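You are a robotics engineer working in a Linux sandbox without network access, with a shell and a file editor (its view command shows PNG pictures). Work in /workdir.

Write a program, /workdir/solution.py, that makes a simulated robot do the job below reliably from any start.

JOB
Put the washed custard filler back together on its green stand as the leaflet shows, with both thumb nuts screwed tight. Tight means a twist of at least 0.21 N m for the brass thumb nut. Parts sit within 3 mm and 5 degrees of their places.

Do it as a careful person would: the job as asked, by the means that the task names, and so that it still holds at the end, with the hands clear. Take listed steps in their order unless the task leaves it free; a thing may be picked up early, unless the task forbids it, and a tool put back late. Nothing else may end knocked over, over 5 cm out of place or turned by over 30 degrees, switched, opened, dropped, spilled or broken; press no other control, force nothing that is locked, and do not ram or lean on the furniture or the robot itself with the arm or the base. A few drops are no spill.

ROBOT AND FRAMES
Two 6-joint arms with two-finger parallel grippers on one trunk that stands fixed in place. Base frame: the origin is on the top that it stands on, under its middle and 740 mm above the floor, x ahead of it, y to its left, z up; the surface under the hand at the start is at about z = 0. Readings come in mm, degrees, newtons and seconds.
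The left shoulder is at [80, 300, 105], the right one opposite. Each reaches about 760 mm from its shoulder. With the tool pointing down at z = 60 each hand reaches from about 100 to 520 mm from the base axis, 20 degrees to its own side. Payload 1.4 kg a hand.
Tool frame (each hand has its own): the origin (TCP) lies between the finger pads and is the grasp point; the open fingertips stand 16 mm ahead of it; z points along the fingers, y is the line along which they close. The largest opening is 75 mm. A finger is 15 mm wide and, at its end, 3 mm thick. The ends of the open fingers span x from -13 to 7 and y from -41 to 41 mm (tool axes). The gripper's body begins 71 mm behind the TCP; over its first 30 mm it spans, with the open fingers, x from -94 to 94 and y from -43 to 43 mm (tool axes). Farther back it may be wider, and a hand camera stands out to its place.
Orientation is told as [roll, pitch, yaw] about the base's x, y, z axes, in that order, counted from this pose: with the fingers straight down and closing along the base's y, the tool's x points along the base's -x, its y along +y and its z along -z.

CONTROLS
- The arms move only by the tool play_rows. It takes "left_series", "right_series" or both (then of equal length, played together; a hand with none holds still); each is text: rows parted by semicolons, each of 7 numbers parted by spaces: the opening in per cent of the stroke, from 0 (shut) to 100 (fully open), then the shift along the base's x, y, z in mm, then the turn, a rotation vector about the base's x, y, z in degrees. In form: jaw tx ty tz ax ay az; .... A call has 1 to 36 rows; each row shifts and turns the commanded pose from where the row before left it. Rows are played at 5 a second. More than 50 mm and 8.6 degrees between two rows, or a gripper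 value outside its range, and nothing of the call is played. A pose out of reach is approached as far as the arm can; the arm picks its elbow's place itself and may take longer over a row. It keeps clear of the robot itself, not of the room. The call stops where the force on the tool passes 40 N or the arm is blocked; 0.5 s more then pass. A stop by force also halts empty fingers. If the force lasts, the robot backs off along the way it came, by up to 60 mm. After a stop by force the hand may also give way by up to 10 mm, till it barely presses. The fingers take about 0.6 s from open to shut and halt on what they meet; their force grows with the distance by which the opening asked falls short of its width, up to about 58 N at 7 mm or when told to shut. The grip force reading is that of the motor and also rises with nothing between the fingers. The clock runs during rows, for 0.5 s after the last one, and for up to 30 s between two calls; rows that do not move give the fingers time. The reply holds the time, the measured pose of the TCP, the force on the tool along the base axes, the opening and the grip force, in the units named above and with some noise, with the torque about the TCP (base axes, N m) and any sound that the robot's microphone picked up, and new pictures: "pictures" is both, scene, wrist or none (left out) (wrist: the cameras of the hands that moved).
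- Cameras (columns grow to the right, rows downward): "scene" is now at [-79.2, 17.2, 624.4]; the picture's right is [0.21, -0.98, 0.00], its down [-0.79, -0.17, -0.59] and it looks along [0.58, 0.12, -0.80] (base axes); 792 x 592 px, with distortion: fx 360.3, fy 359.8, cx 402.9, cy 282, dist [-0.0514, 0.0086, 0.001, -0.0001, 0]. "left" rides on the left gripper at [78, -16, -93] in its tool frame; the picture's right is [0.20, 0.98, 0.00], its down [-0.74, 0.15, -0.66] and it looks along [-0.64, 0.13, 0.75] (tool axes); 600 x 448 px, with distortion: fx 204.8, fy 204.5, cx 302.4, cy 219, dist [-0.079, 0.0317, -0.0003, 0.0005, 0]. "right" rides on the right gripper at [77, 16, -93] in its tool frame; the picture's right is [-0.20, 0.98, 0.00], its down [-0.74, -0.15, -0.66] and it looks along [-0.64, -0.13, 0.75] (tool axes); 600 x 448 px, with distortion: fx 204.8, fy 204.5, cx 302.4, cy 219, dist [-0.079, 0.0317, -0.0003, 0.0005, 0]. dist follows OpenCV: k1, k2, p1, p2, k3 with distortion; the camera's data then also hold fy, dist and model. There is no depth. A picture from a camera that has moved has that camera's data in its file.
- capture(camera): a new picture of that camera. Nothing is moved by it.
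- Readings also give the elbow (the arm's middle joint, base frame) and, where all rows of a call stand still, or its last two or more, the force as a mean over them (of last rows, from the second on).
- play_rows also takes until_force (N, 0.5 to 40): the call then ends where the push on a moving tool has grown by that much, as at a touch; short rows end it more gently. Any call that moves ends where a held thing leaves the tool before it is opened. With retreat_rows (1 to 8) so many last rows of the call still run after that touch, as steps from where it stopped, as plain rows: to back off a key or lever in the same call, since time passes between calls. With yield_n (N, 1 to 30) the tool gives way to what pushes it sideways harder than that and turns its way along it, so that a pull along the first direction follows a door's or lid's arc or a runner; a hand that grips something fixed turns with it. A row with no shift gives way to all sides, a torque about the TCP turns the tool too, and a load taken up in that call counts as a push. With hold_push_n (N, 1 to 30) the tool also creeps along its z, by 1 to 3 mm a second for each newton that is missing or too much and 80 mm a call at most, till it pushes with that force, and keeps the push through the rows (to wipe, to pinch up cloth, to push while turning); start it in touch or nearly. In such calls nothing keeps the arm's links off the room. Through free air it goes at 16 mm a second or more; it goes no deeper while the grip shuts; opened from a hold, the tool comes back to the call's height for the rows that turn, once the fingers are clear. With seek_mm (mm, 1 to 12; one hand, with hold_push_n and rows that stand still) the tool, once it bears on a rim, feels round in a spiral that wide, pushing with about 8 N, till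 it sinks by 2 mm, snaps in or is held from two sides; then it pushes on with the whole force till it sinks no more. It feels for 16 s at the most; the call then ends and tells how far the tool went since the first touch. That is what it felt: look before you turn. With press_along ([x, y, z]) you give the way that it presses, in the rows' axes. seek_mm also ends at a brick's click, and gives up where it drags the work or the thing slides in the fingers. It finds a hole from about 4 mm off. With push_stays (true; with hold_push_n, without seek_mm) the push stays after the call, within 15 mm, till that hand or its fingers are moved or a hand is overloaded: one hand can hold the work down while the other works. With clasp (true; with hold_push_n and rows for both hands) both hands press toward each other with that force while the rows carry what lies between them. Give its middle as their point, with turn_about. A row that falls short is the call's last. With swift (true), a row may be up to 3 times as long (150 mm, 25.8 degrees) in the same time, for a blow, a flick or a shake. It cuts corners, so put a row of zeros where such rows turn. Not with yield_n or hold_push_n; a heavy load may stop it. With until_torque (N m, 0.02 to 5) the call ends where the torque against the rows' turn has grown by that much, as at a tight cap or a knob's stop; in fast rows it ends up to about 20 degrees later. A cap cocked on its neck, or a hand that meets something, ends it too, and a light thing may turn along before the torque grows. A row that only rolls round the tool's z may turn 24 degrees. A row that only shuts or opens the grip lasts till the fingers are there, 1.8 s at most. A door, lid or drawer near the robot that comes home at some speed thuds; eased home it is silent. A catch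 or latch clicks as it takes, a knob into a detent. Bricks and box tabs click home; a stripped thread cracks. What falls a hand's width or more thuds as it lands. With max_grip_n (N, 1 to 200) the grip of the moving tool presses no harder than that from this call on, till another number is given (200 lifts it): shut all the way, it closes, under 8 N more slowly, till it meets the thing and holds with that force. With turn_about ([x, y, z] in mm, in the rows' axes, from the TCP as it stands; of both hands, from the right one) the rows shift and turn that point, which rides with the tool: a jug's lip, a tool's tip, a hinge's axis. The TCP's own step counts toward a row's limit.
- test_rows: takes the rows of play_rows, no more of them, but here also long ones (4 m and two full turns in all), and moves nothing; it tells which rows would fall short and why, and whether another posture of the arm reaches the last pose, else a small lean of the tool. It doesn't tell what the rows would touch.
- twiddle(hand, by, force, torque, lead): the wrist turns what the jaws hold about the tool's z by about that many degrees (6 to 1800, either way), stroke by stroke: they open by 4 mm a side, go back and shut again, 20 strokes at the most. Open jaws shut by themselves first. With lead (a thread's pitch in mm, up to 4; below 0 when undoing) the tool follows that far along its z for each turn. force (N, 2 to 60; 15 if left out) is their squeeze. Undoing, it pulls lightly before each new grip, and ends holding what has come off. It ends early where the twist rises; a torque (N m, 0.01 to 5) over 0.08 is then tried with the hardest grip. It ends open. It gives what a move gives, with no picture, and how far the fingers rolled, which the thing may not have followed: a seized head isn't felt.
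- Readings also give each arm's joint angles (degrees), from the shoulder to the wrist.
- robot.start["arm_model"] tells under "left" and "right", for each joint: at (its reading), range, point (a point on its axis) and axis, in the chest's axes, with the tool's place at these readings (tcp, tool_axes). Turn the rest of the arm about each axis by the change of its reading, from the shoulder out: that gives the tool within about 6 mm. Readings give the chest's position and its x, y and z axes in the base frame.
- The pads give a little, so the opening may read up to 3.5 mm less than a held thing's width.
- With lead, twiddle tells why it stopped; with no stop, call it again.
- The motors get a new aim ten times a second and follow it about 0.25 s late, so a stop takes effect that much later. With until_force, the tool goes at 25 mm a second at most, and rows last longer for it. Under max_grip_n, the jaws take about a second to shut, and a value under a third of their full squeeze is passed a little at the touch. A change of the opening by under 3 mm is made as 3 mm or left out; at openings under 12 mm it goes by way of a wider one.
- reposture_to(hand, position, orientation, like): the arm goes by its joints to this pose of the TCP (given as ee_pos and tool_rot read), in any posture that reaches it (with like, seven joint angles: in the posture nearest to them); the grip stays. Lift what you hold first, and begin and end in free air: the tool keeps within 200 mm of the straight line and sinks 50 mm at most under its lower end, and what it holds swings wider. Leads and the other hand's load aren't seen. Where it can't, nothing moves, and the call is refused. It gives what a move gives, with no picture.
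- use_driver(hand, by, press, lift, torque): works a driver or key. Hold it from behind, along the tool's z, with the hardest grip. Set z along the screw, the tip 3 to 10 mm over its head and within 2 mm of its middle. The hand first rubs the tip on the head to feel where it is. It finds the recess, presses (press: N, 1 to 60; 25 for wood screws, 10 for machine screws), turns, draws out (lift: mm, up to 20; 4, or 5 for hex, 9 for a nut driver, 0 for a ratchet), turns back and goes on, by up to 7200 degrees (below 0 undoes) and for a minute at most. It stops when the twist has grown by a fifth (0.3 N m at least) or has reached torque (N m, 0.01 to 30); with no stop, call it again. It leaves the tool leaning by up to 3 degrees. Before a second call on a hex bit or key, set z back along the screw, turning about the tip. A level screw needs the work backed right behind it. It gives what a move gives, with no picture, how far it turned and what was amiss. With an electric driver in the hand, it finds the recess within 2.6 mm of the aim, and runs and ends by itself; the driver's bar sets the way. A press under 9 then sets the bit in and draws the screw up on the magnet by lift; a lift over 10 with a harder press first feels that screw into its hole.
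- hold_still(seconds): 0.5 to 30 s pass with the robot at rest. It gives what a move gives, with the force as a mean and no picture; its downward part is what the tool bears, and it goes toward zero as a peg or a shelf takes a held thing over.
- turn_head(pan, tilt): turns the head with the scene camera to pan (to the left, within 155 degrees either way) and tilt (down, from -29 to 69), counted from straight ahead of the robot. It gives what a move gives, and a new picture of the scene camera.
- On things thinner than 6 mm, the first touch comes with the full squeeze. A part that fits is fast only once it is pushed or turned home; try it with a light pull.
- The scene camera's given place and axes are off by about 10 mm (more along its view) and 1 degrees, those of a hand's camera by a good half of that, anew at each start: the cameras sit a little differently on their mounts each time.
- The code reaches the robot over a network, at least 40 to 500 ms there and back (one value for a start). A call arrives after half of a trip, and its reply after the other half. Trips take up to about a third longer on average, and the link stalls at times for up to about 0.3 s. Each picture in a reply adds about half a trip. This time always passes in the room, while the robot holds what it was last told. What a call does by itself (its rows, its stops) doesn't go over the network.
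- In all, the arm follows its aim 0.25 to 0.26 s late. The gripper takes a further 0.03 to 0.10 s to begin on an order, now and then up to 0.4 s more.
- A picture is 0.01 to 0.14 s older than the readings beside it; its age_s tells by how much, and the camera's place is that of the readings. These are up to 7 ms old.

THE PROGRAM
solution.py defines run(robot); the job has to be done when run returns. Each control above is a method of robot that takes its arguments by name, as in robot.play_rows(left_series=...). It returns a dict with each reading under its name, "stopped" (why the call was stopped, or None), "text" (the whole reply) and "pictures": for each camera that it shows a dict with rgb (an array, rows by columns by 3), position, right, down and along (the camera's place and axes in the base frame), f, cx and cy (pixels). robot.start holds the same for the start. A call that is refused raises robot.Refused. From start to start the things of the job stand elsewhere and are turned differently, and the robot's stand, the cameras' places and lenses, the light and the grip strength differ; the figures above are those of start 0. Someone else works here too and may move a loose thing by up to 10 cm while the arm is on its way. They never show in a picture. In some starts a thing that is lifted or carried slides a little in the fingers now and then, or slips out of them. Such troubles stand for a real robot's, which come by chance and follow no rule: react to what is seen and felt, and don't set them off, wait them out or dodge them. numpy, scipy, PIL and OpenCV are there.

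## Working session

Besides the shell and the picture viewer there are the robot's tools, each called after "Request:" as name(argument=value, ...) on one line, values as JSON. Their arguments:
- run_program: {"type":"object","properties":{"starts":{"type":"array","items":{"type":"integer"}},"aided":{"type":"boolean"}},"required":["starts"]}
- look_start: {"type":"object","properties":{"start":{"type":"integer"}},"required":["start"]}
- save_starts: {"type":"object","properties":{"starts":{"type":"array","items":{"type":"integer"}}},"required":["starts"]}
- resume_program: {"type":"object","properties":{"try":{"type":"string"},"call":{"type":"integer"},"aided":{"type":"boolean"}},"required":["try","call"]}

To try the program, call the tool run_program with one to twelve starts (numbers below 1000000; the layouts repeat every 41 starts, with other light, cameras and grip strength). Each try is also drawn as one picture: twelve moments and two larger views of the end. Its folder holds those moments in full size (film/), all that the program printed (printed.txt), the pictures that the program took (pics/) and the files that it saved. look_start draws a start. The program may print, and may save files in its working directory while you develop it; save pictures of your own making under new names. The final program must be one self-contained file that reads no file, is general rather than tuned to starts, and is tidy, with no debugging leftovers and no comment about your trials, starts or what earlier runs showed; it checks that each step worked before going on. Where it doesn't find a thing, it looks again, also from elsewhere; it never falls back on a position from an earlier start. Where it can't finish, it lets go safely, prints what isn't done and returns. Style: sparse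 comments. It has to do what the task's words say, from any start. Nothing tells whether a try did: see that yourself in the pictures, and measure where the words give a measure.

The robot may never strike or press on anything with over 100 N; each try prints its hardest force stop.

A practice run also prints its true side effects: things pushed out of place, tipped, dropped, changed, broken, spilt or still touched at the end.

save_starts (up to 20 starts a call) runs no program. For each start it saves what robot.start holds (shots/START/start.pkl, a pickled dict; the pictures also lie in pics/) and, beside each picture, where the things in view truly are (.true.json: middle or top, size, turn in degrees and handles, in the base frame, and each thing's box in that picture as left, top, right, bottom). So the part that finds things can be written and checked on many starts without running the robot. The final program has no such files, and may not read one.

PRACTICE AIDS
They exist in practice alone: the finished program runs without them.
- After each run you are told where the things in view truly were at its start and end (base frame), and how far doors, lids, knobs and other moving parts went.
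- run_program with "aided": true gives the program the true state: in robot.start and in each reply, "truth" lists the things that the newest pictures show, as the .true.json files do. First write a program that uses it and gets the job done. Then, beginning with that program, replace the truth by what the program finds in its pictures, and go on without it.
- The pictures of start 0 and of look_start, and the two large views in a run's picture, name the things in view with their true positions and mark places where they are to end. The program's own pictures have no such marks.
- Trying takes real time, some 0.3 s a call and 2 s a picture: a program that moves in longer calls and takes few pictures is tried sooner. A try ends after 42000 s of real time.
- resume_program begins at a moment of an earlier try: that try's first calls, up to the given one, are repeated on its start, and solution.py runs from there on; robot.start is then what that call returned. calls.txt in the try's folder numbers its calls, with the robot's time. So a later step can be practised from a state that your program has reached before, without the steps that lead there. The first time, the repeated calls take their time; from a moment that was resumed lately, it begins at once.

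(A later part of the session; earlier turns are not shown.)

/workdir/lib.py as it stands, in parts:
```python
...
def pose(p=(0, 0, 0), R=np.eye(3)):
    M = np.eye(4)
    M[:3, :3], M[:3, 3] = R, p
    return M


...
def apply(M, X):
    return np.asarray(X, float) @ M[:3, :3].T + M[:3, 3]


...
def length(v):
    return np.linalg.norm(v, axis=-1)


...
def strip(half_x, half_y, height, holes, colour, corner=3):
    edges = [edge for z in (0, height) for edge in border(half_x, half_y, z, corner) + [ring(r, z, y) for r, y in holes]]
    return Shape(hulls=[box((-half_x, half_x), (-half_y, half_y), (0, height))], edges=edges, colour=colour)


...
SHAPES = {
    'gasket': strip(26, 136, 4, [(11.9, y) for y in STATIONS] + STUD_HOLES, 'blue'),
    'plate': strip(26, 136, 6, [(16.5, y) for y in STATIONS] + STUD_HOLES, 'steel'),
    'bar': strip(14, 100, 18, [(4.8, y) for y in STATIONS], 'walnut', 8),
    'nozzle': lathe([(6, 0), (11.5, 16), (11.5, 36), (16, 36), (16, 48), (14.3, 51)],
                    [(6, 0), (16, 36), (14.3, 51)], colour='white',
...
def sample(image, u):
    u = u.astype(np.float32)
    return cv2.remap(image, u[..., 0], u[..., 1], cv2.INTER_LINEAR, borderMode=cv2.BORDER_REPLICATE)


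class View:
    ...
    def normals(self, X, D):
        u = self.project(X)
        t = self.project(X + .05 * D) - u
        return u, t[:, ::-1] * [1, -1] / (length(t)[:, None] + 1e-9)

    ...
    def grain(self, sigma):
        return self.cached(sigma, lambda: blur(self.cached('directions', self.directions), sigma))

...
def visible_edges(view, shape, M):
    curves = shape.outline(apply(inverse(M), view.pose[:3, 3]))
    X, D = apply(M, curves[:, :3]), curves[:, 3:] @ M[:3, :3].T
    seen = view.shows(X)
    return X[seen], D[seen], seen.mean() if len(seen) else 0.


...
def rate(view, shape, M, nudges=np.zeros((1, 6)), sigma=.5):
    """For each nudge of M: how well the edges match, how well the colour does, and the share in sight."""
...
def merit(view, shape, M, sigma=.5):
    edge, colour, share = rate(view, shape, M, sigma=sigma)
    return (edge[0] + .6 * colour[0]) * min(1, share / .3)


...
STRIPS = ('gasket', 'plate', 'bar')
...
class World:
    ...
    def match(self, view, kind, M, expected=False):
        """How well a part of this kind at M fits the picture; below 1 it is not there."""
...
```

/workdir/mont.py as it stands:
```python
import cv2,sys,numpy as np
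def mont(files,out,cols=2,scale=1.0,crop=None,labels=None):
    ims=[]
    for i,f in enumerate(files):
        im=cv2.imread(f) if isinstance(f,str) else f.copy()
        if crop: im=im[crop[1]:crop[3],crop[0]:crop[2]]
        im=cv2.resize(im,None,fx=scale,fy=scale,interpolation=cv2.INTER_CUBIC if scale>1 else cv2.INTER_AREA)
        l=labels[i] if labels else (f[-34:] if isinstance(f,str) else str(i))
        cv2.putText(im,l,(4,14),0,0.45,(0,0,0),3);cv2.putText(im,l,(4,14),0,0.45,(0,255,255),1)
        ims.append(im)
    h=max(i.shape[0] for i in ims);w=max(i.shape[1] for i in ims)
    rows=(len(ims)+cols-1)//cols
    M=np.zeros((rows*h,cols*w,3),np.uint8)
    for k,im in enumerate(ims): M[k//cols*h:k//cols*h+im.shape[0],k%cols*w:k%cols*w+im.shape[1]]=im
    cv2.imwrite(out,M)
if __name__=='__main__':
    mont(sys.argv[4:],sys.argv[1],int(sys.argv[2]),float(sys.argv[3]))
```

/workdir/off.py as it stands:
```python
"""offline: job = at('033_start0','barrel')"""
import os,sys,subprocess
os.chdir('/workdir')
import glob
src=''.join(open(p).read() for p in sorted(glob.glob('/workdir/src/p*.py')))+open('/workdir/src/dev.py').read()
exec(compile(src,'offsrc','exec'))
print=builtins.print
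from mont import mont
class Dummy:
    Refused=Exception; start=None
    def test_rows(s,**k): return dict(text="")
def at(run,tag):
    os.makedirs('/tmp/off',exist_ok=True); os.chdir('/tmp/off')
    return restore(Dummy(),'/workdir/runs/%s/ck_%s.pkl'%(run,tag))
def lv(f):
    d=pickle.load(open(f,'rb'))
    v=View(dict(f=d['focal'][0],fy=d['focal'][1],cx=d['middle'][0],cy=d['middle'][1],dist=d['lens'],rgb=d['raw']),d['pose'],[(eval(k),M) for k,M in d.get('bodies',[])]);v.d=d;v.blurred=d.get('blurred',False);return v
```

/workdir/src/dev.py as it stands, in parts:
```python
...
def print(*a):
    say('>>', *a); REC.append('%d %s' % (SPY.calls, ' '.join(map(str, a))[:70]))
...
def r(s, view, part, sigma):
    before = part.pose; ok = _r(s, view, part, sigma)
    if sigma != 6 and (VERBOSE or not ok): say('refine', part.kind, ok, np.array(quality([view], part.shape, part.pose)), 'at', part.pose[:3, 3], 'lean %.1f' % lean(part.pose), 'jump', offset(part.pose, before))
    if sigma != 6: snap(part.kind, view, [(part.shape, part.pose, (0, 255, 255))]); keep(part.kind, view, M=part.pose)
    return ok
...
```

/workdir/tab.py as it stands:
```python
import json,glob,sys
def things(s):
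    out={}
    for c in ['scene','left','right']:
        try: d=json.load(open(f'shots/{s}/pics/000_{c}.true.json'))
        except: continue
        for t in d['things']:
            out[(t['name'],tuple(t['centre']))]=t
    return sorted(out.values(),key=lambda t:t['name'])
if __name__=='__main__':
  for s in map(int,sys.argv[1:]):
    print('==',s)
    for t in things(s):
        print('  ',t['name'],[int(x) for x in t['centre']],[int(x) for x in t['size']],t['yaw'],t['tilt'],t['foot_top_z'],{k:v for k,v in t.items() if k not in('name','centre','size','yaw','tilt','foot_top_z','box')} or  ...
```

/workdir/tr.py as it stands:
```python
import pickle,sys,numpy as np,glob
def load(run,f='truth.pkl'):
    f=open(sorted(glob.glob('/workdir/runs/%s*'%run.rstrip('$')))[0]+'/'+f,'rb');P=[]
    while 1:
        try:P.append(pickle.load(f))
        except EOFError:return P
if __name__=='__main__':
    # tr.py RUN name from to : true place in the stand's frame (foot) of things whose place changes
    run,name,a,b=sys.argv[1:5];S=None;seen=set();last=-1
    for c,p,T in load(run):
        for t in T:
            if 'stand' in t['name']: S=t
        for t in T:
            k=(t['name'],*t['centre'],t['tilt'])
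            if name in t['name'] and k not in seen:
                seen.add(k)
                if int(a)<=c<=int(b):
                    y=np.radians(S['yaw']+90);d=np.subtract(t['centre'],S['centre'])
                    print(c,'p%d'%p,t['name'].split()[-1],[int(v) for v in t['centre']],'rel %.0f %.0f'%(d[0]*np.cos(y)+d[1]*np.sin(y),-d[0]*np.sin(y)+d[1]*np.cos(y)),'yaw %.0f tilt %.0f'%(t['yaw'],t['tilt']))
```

View /tmp/m.jpg

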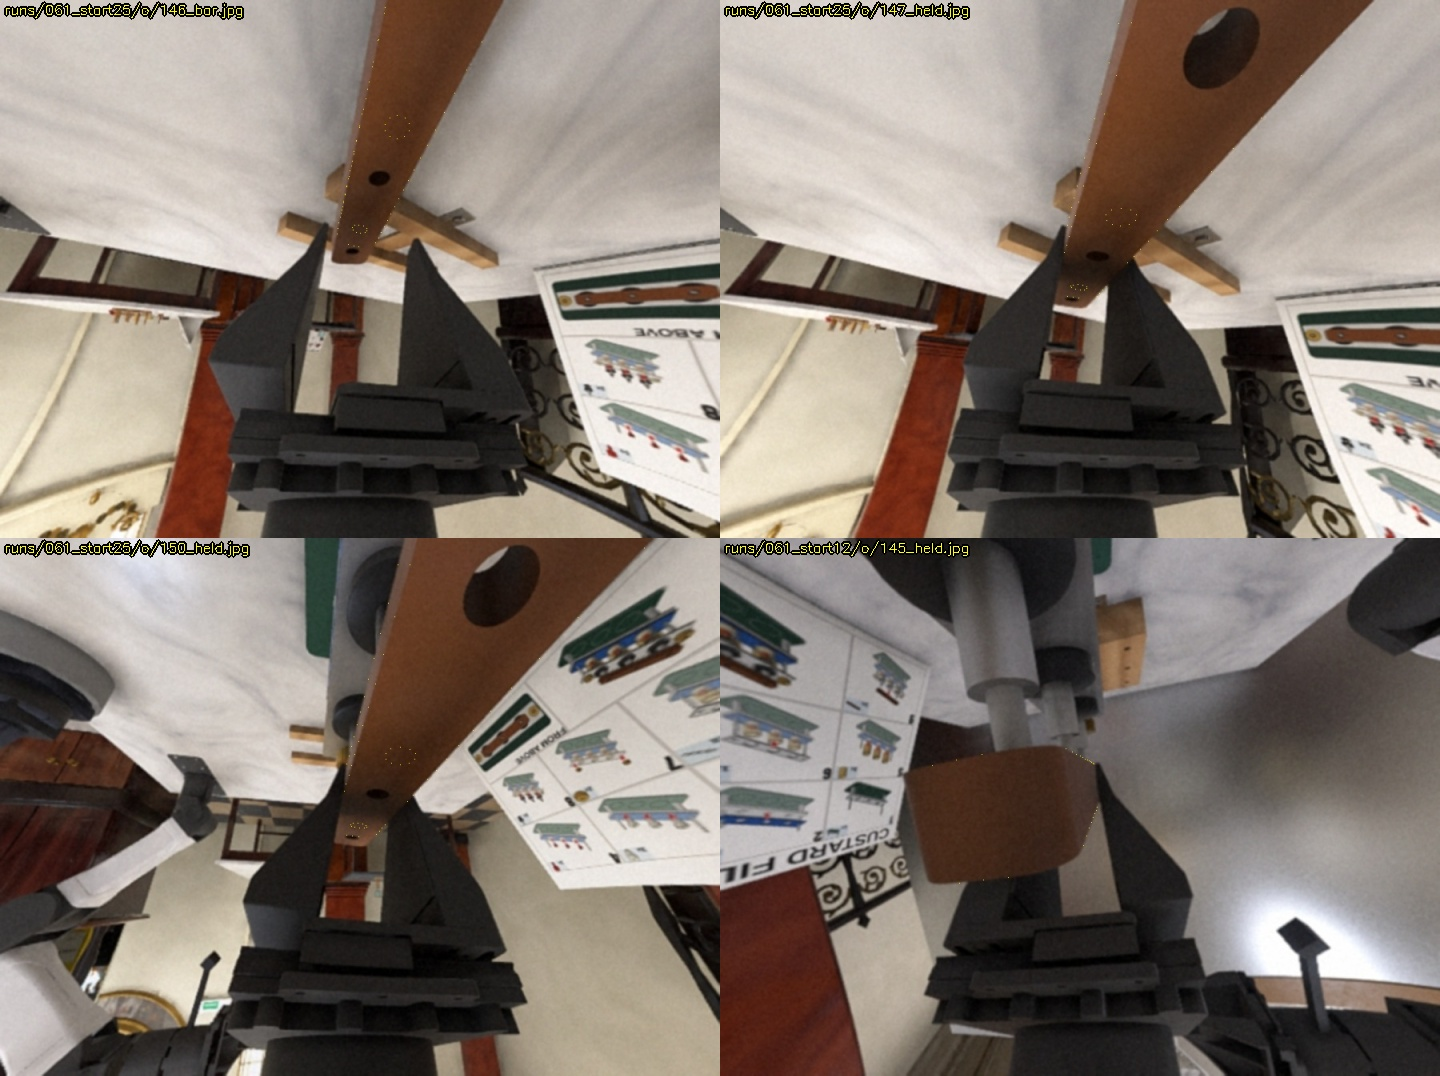

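```bash
cd /workdir && cat > /tmp/a.py <<'E'
from tr import load
from lib import *
import glob,re
R=[]
for d in sorted(glob.glob('runs/05[4-8]*')+glob.glob('runs/061*')):
    try: P={p['call']:p for p in load(d[5:],'plays.pkl')}
    except Exception: continue
    last=None
    for l in open(d+'/log.txt'):
        m=re.match(r"\[(\d+) .*?\] (pick|enter) \('(\w+)'(.*)",l)
        if not m: continue
        c=int(m[1])
        if m[2]=='pick': last=c,m[4].split(',')[-1].strip(" ')")
        elif last:
            q=P[c]['q'] if c in P else P[c-1]['q'];R.append((m[3],int(q[2]),c-last[0],last[1],'F' if 'False' in m[4] else '',d[6:8]+'_'+d[14:]));last=None
for k in 'bar','plate','gasket':
    print(k,' '.join('%d:%d%s(%s)'%(r[1],r[2],r[4],r[3]) for r in sorted(R) if r[0]==k))
for k in 'nozzle','valve','barrel','nut','piston':
    a=[r for r in sorted(R) if r[0]==k];print(k,len(a),'min q3',[r[1] for r in a[:6]],' '.join('%d:%d%s(%s)%s'%(r[1],r[2],r[4],r[3],r[5]) for r in a if r[2]>5))
E
./py /tmp/a.py; grep -o "missing.*" runs/061*/log.txt | cut -c1-80; sed -n '/^def strip/,/^SHAPES/p' src/p2_shapes.py; sed -n '/^class Shape/,/^def /p' src/p2_shapes.py; grep -n -A4 "^RAILS" src/p2_shapes.py
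```

```text
runs/061_start12/log.txt:missing [] ['leaflet', 'rails']
runs/061_start15/log.txt:missing [] ['leaflet', 'rails']
runs/061_start16/log.txt:missing [] ['leaflet', 'rails']
runs/061_start18/log.txt:missing [] ['leaflet', 'rails']
runs/061_start20/log.txt:missing [] ['leaflet', 'rails']
runs/061_start21/log.txt:missing [] ['leaflet', 'rails']
runs/061_start25/log.txt:missing [] ['leaflet']
runs/061_start3/log.txt:missing [] ['leaflet', 'rails']
runs/061_start4/log.txt:missing [] ['leaflet', 'rails']
runs/061_start7/log.txt:missing [] ['leaflet', 'rails']
def strip(half_x, half_y, height, holes, colour, corner=3):
    edges = [edge for z in (0, height) for edge in border(half_x, half_y, z, corner) + [ring(r, z, y) for r, y in holes]]
    return Shape(hulls=[box((-half_x, half_x), (-half_y, half_y), (0, height))], edges=edges, colour=colour)


STATIONS, STUDS = (-76, 0, 76), (-122, 122)
SHELF, BARREL_TOP, CLAMPED, STUD_TOP = 80, 146, 152, 168
FOOT, BOARD = box((-55, 55), (-140, 140), (0, 8)), box((-27, 27), (-136, 136), (66, SHELF))
STAND = Shape(
    [c for y in STUDS for c in turned([(9, 8), (9, 66), (4, 66), (4, 167), (3, STUD_TOP)], y)],
    [FOOT, BOARD],
    border(55, 140, 0, 14) + border(55, 140, 8, 14) + border(27, 136, 66) + border(27, 136, SHELF)
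    + [ring(11.5, SHELF, y) for y in STATIONS] + [ring(3, STUD_TOP, y) for y in STUDS],
    'green', Shape(hulls=[FOOT]))
STUD_HOLES = [(4.4, y) for y in STUDS]
PISTON_HEAD = [(14, 0), (16, 4), (16, 13), (6, 13), (6, 33.4), (21, 33.4), (21, 42.5)]
SHAPES = {
class Shape:
    """Upright cones (r0, z0, r1, z1, y) and convex hulls, with the edges that a camera sees
    and the marks that it sees only on a face turned to it."""

    def __init__(self, cones=(), hulls=(), edges=(), colour=None, painted=None, marks=(), clear=False, step=8):
        self.cones = np.array(cones, float).reshape(-1, 5)
        self.planes = [np.unique(ConvexHull(h).equations.round(6), axis=0) for h in hulls]
        self.edges, self.marks = (np.vstack([np.zeros((0, 6)), *curves]) for curves in (edges, marks))
        self.colour, self.painted, self.clear = colour, painted or self, clear
        rims = [np.vstack([ring(r0, z0, y), ring(r1, z1, y)])[:, :3] for r0, z0, r1, z1, y in cones]
        self.pieces, self.step = [*rims, *hulls], step
        self.corners = np.vstack(self.pieces)
        self.low, self.high = self.corners.min(0), self.corners.max(0)
        self.centre, self.radius = (self.low + self.high) / 2, length(self.high - self.low) / 2
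        self.probes = RNG.uniform(self.low - 9, self.high + 9, (260, 3))

    @lru_cache(maxsize=None)
    def surface(self):
        return np.vstack([skin(piece, self.step) for piece in self.pieces])

    def gap(self, X):
        gaps = [(X @ p[:, :3].T + p[:, 3]).max(1) for p in self.planes]
        for r0, z0, r1, z1, y in self.cones:
            out = np.hypot(X[:, 0], X[:, 1] - y) - np.interp(X[:, 2], (z0, z1), (r0, r1))
            over = np.maximum(z0 - X[:, 2], X[:, 2] - z1)
            gaps.append(np.where((out > 0) & (over > 0), np.hypot(out, over), np.maximum(out, over)))
        return np.min(gaps, 0)

    def hides(self, X, eye, margin=-.15):
        D = eye - X + 1e-7
        hit = np.zeros(len(X), bool)
        for p in self.planes:
            rate = D @ p[:, :3].T
            t = (margin - X @ p[:, :3].T - p[:, 3]) / rate
            hit |= np.where(rate < 0, t, 0).max(1).clip(0) < np.where(rate > 0, t, 1).min(1).clip(None, 1)
        if len(self.cones):
            r0, z0, r1, z1, y = self.cones.T[:, :, None]
            ends = (z0 - margin - X[:, 2]) / D[:, 2], (z1 + margin - X[:, 2]) / D[:, 2]
            near, far = np.minimum(*ends).clip(0), np.maximum(*ends).clip(None, 1)
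            slope, x, y = (r1 - r0) / (z1 - z0), X[:, 0], X[:, 1] - y
            r, dr = r0 + margin + slope * (X[:, 2] - z0), slope * D[:, 2]
            a, b = D[:, 0] ** 2 + D[:, 1] ** 2 - dr ** 2, x * D[:, 0] + y * D[:, 1] - r * dr
            t = np.array([near, far, np.clip(-b / a.clip(1e-9), near, far)])
            hit |= ((near < far) & (((a * t + 2 * b) * t).min(0) + x * x + y * y < r * r)).any(0)
        return hit

    def outline(self, eye):
        """Points and directions of the edges and silhouettes that can be seen from eye."""
        rays = eye - self.marks[:, :3]
        curves = [self.edges, self.marks[abs(rays[:, 2]) > .35 * length(rays)]]
        for r0, z0, r1, z1, y in self.cones:
            e = eye - [0, y, 0]
            c = (r0 + (r1 - r0) * (e[2] - z0) / (z1 - z0)) / np.hypot(*e[:2])
            if abs(c) < .9 and z1 - z0 > 3:
                for a in np.arctan2(e[1], e[0]) + np.arccos(c) * np.array([-1, 1]):
                    d = np.array([np.cos(a), np.sin(a), 0])
                    curves.append(line(d * r0 + [0, y, z0], d * r1 + [0, y, z1], 3))
        curves = np.vstack(curves)
        if not self.planes:
            rays = eye - curves[:, :3]
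            curves = curves[abs((rays * curves[:, 3:]).sum(1)) < .93 * length(rays)]
        return curves if self.clear else curves[~self.hides(curves[:, :3], eye)]


def lathe(profile, rings=(), **more):
192:RAILS = Shape(hulls=[box((-125, 100), (y - 10, y + 10), (0, 16)) for y in (-38, 38)], colour='beech', edges=[
193-    line([-125, y, 16], [100, y, 16]) for y in (-48, -28, 28, 48)] + [
194-    line([x, y - 9, 16], [x, y + 9, 16], 3) for x in (-125, 100) for y in (-38, 38)])
195-LEAFLET = Shape(
196-    hulls=[np.vstack([box((0, 190), (-212, 212), [0]), box((152, 162), (-212, 212), [264])])], clear=True,Traceback (most recent call last):
  File "/tmp/a.py", line 9, in <module>
    for l in open(d+'/log.txt'):
             ~~~~^^^^^^^^^^^^^^
FileNotFoundError: [Errno 2] No such file or directory: 'runs/056_start10/log.txt'
```

```bash
cd /workdir && sed -i "s#runs/05\[4-8\]#runs/05[458]#" /tmp/a.py && ./py /tmp/a.py; grep -o "missing.*" runs/05[458]*/log.txt | grep -v "'leaflet', 'rails'"| cut -c1-80; ls runs/061_start25/v | head -5; python mont.py /tmp/m.jpg 2 .8 runs/061_start25/o/01*_scan.jpg runs/061_start25/o/145_bar.jpg
```

```text
bar 44:4(45/0) 48:5(53/45) 49:5(53/29) 49:12(38/-30) 49:26(45/57) 52:49F(54/14) 53:19(38/31) 59:4(45/0) 59:5(38/-34) 60:9(38/-15) 66:5(38/-45) 70:6(35/0) 73:5(24/1) 75:5(35/58) 76:51F(28/43) 80:5(-31/-59) 82:6(-35/-58) 115:5(45/30) 146:13(-140/45f)
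plate 43:5(31/0) 49:6(31/-0) 49:9(31/-0) 50:12(38/-12) 57:4(45/-44) 59:6(24/-0) 62:6(31/0) 62:7(28/-0) 63:7(28/-1) 68:6(28/-0) 68:15(24/0) 72:7(17/0) 78:7(17/0) 79:6(24/0) 79:7(24/-0) 81:7(17/-0) 83:5(24/-0) 83:6(-17/-1) 83:7(-17/0) 84:5(24/-0) 88:5(31/0) 88:6(24/1) 89:5(24/-13) 89:6(-24/0) 90:9(24/-0) 92:12(38/30) 94:5(38/-13) 96:6(17/-12) 99:6(17/1)
gasket 34:13(24/-66) 38:13(24/-65) 51:6(35/-67) 53:18(35/-65) 54:6(24/-66) 55:5(35/67) 58:5(24/-66) 58:6(24/-66) 58:7(35/-67) 58:9(24/-66) 59:49F(31/67) 59:50F(31/66) 59:50F(31/66) 59:51F(31/-66) 62:7(37/-50) 62:50F(31/-66) 63:4(10/1) 65:6(24/-66) 68:6(17/66) 69:7(10/-1) 69:8(10/1) 69:11(10/0) 70:6(24/49) 70:10(17/-66) 73:6(17/-30) 73:7(10/-1) 75:9(10/1) 78:7(0/-11) 80:9(10/-0) 81:6(17/66) 82:5(10/-0) 84:5(10/-30) 84:5(31/-67) 85:5(27/50) 85:6(10/1) 85:8(24/66) 86:9(23/-65) 86:10(28/-67) 86:23(10/-1) 88:5(-24/13) 88:6(-24/-11) 88:50(24/48) 90:6(17/-66) 91:6(17/-66) 92:9(10/1)
nozzle 114 min q3 [50, 54, 55, 55, 56, 56] 87:40(-12)55_24
valve 103 min q3 [44, 47, 50, 53, 55, 55] 
barrel 94 min q3 [40, 48, 48, 49, 51, 53] 
nut 56 min q3 [58, 60, 64, 65, 67, 71] 58:7(17)61_15 76:10(17)61_12 85:8(9)61_12 91:6(17)55_36 93:7(24)55_14 95:7(24)61_7
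piston 63 min q3 [47, 53, 59, 66, 67, 67] 59:7(31)55_23 66:10(32)55_14 69:6(31)55_2 72:7(24)61_3 72:7(32)61_18 72:8(24)55_14 73:7(24)55_11 78:6(24)54_19 84:8(24)55_2 85:6(24)54_22 89:6(24)54_22 91:6(24)61_25 94:7(-23)55_14 97:6(24)61_7
runs/055_start14/log.txt:missing [] ['leaflet']
runs/055_start24/log.txt:missing [] ['leaflet']
001_scan.pkl
002_scan.pkl
003_scan.pkl
004_scan.pkl
005_scan.pkl
```

```bash
cd /workdir && cat sim.py; cat ed.py; cat py; cat > /tmp/a.py <<'E'
from lib import *
import pickle,glob
np.set_printoptions(precision=1,suppress=True,linewidth=200)
X={}
for f in glob.glob('runs/0[4-6]*/ck_gasket.pkl'): X[f.split('/')[1][4:]]=pickle.load(open(f,'rb'))['cal']['x']
X=np.array([x for x in X.values() if len(x)==72]);pickle.dump(X,open('cals.pkl','wb'))
A=np.vstack([X[:,:30],X[:,30:60]]);print(len(X));print(A.std(0).reshape(5,6)[[0,3,4]]);print(abs(A).max(0).reshape(5,6)[[0,3,4]])
print(sorted({int(f.split('/')[1][9:])%41 for f in glob.glob('runs/0[4-6]*/ck_ready.pkl')}))
E
./py /tmp/a.py
```

```text
"""offline worlds from the saved starts"""
from off import *
from tab import things
import off
class R:
    Refused=Exception
    def test_rows(s,**k): return dict(text="")
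def truth_pose(t):
    kind=t['name'].split()[-1];c=np.array(t['centre'],float);sh=SHAPES[kind]
    if kind in STRIPS:
        Rm=about(2,t['yaw']+90)
        if t['tilt']>30: Rm=Rm@about(1,t['tilt'])
    else: Rm=about(2,t['yaw'])@about(1,t['tilt'])
    return kind,pose(c-Rm@sh.centre,Rm)
def world(s,cache={}):
    r=R();r.start=pickle.load(open('/workdir/shots/%d/start.pkl'%s,'rb'));os.makedirs('/tmp/off',exist_ok=True);os.chdir('/tmp/off')
    job=fresh(r);off.VERBOSE=False;w=job.world;T=things(s) if os.chdir('/workdir') is None else 0;os.chdir('/tmp/off')
    st=[t for t in T if 'stand' in t['name']][0]
    job.calibration.origin=pose([*st['centre'][:2],0],about(2,st['yaw']+90));w.has_stand=True
    job.calibration.P[66:72,66:72]=np.eye(6)*1e-4
    view=w.scene_view(r.start['pictures']['scene']);w.gauge(view)
    for t in T:
        if t['name'].split()[-1] in FITS: w.parts.append(Part(*truth_pose(t)))
    pl=[p for p in w.parts if p.kind=='plate'][0];d=np.round((pl.pose[:2,3]-[345,-260])/50)*50
    w.fixtures['rails']=RAILS,pose([345+d[0],-260+d[1],0]);w.parts.append(Part('rack',pose([275+d[0],350+d[1],0])))
    f='/workdir/shots/%d/extra.pkl'%s
    if not os.path.exists(f):
        w.find_leaflet(view);n=len(w.parts)
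        for k in w.missing(): w.discover(view,k)
        pickle.dump((w.fixtures.get('leaflet',(0,None))[1],[(p.kind,p.pose) for p in w.parts[n:]]),open(f,'wb'));w.parts=w.parts[:n]
    L,more=pickle.load(open(f,'rb'))
    if L is not None: w.fixtures['leaflet']=LEAFLET,L
    w.parts+=[Part(*m) for m in more];w.keep_bound()
    for a in job.arms: a.q=PARK.copy();a.aim=PARK.copy()
    job.view=view
    return job
def sub(f,*pairs):
    f='/workdir/src/'+f;s=open(f).read()
    for a,b in zip(pairs[::2],pairs[1::2]):
        if s.count(a)!=1: print('!! %d matches in %s: %s'%(s.count(a),f,a[:70]))
        else: s=s.replace(a,b)
    open(f,'w').write(s)
def add(f,t): open('/workdir/src/'+f,'a').write(t)
def func(f,text):
    """replace (or append) the def/class whose header starts text"""
    import re
    f='/workdir/src/'+f;s=open(f).read();text=text.strip('\n')+'\n';head=text.split('\n')[0];ind=len(head)-len(head.lstrip());key=re.match(r'\s*(def \w+\(|class \w+)',head).group(0)
    L=s.split('\n');I=[i for i,l in enumerate(L) if l.startswith(key)]
    if len(I)>1: print('!! ambiguous',key);return
    if not I: s=s.rstrip('\n')+'\n'+('\n' if ind else '\n\n')+text
    else:
        i=I[0];j=i+1
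        while j<len(L) and (not L[j].strip() or len(L[j])-len(L[j].lstrip())>ind): j+=1
        while not L[j-1].strip(): j-=1
        s='\n'.join(L[:i]+text.rstrip('\n').split('\n')+L[j:])
    open(f,'w').write(s)
#!/bin/bash
cd /workdir; PYTHONPATH=/workdir:$PYTHONPATH python "$@"
28
[[0.5 0.3 0.5 2.2 1.5 2.3]
 [4.8 3.3 5.  0.3 0.4 0.3]
 [8.8 3.5 2.2 0.3 0.3 0. ]]
[[ 1.4  1.2  1.7  5.2  3.4  5.2]
 [13.   7.2 11.7  0.7  1.   0.9]
 [19.3  9.6  4.6  0.7  1.4  0. ]]
[0, 1, 2, 3, 4, 5, 6, 7, 8, 9, 10, 11, 12, 13, 14, 15, 16, 17, 18, 19, 20, 21, 22, 23, 24, 25, 27, 36]
```

```bash
cd /workdir && cat > t8.py <<'E'
from off import *
import collections
def crosswise(view, shape, M):
    X, D, _ = visible_edges(view, shape, M)
    across = abs(D @ M[:3, 1]) < .95 * length(D)
    if across.sum() < 4: return 0.
    u, n = view.normals(X[across], D[across])
    e = (sample(view.grain(1), u[None])[0] * np.c_[n[:, 0] ** 2 - n[:, 1] ** 2, 2 * n[:, 0] * n[:, 1]]).sum(1)
    return e.sum() / (len(e) + 25)
ys=np.arange(-60,61,2);out=[]
for f in sorted(glob.glob('runs/05[458]*/v/*')+glob.glob('runs/061*/v/*'))[int(sys.argv[1])::2]:
    k=f.split('_')[-1][:-4]
    if k not in STRIPS or 'seat' in f: continue
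    v=lv(f);M=v.d['M'];sh=SHAPES[k];ts=[t for t in v.d['truth'] if t['name'].endswith(k)]
    if not ts: continue
    e=M[:3,:3].T@(ts[0]['centre']-apply(M,sh.centre))
    if abs(e[0])>8 or abs(e[2])>8: continue
    P=[M@pose([0,y,0]) for y in ys]
    out.append((f,e[1],np.array([[merit(v,sh,N,1),crosswise(v,sh,N),rate(v,sh,N,sigma=1)[1][0]] for N in P])))
pickle.dump(out,open('/tmp/t8_%s.pkl'%sys.argv[1],'wb'))
E
time (python t8.py 0 & python t8.py 1; wait); cat > /tmp/a.py <<'E'
import pickle,numpy as np
O=sorted(pickle.load(open('/tmp/t8_0.pkl','rb'))+pickle.load(open('/tmp/t8_1.pkl','rb')),key=lambda o:o[0]);ys=np.arange(-60,61,2)
print([(f[5:].replace('start','').replace('/v/',':')[:-4],round(e)) for f,e,S in O if abs(e)>6][:40])
for k in 'bar','plate','gasket':
  for h in 0,1:
    A=[o for o in O if o[0].endswith(k+'.pkl') and ('held' in o[0])==h]
    print(k,'held' if h else 'rest',len(A),[sum(abs(ys[(S@w).argmax()]-e)>7 for f,e,S in A) for w in ([1,0,0],[0,1,0],[0,1,.6],[0,1,2],[1,1,0],[1,.5,0],[1,2,0])])
E
./py /tmp/a.py | sed 's/np.int64//g; s/[()]//g'
```

```text
['054_1:010_gasket', 6, '054_1:011_gasket', 6, '055_1:013_gasket', 7, '055_1:016_held_gasket', -7, '055_1:019_held_gasket', -7, '055_1:020_held_gasket', -6, '055_1:021_held_gasket', -6, '055_1:023_held_gasket', -7, '055_1:024_held_gasket', -7, '055_1:070_plate', 6, '055_1:073_held_plate', -7, '055_1:075_held_plate', -6, '055_1:076_held_plate', -6, '055_1:077_held_plate', -6, '055_1:118_held_bar', -6, '055_10:015_gasket', -6, '055_10:017_gasket', -7, '055_10:018_held_gasket', -7, '055_10:019_held_gasket', -8, '055_10:020_held_gasket', -7, '055_10:021_held_gasket', -6, '055_10:022_held_gasket', -7, '055_10:023_held_gasket', -6, '055_10:024_held_gasket', -7, '055_10:068_plate', -7, '055_10:070_plate', -6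, '055_10:071_held_plate', -7, '055_10:072_held_plate', -7, '055_10:073_held_plate', -8, '055_10:074_held_plate', -8, '055_10:075_held_plate', -7, '055_10:076_held_plate', -7, '055_27:126_bar', 7, '055_27:128_bar', 12, '058_12:171_bar', 7, '058_12:175_bar', -21, '058_12:179_bar', 12, '061_20:013_gasket', 6, '061_20:086_plate', 7, '061_25:015_held_gasket', -6]
bar rest 91 [7, 7, 8, 12, 8, 8, 8]
bar held 374 [37, 9, 34, 70, 34, 34, 32]
plate rest 64 [1, 1, 1, 1, 1, 1, 1]
plate held 197 [4, 4, 4, 4, 4, 4, 4]
gasket rest 98 [0, 0, 0, 0, 0, 0, 0]
gasket held 539 [4, 4, 4, 4, 4, 4, 4]
real	3m56.729s
user	7m44.921s
sys	0m2.519s
```

```bash
cd /workdir && cat > /tmp/a.py <<'E'
import pickle,numpy as np
O=sorted(pickle.load(open('/tmp/t8_0.pkl','rb'))+pickle.load(open('/tmp/t8_1.pkl','rb')),key=lambda o:o[0]);ys=np.arange(-60,61,2)
for f,e,S in O:
    b=S[:,1].argmax()
    if f.endswith('bar.pkl') and (abs(ys[b]-e)>7 or abs(e)>9 and (not 'held' in f or '25/v/14' in f) or abs(ys[b])>4 and 'held' not in f): print(f[5:],round(e),'cross',ys[b],S[b,1].round(2),'at0',S[30,1].round(2),'true',S[abs(ys-e)<5,1].max().round(2),'merit',ys[S[:,0].argmax()])
E
./py /tmp/a.py;  python mont.py /tmp/m.jpg 2 .7 runs/061_start25/o/145_bar.jpg runs/058_start12/o/175_bar.jpg runs/058_start12/o/179_bar.jpg runs/055_start27/o/128_bar.jpg
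```

```text
054_start19/v/118_held_bar.pkl 2 cross -14 0.25 at0 0.25 true 0.25 merit -2
054_start22/v/119_bar.pkl 0 cross 44 0.36 at0 0.22 true 0.23 merit 60
055_start27/v/128_bar.pkl 12 cross 0 0.27 at0 0.27 true 0.18 merit 0
058_start12/v/171_bar.pkl 7 cross 18 0.41 at0 0.41 true 0.41 merit 2
058_start12/v/175_bar.pkl -21 cross -54 0.44 at0 0.33 true 0.36 merit 6
058_start12/v/179_bar.pkl 12 cross -10 0.49 at0 0.44 true 0.41 merit 10
061_start12/v/138_bar.pkl 6 cross -60 0.21 at0 0.08 true 0.09 merit -60
061_start16/v/124_held_bar.pkl 3 cross 30 0.36 at0 0.35 true 0.35 merit 0
061_start16/v/125_held_bar.pkl 2 cross 40 0.35 at0 0.35 true 0.35 merit -2
061_start16/v/126_held_bar.pkl 2 cross 24 0.36 at0 0.35 true 0.35 merit 2
061_start16/v/128_held_bar.pkl 2 cross 26 0.36 at0 0.35 true 0.36 merit 2
061_start16/v/129_held_bar.pkl 2 cross 30 0.35 at0 0.35 true 0.35 merit -2
061_start25/v/133_bar.pkl 7 cross 0 0.31 at0 0.31 true 0.27 merit 0
061_start25/v/143_held_bar.pkl 7 cross 0 0.42 at0 0.42 true 0.16 merit 0
061_start25/v/145_bar.pkl 28 cross 28 0.17 at0 0.02 true 0.17 merit 28
061_start25/v/146_bar.pkl 31 cross 28 0.2 at0 0.01 true 0.2 merit -48
061_start25/v/147_held_bar.pkl 36 cross 30 0.32 at0 0.1 true 0.22 merit -46
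061_start25/v/148_held_bar.pkl 36 cross 30 0.33 at0 0.11 true 0.2 merit -46
061_start25/v/149_held_bar.pkl 38 cross 30 0.33 at0 0.1 true 0.11 merit -46
061_start25/v/174_held_bar.pkl 45 cross 38 0.37 at0 0.14 true 0.12 merit -38
```

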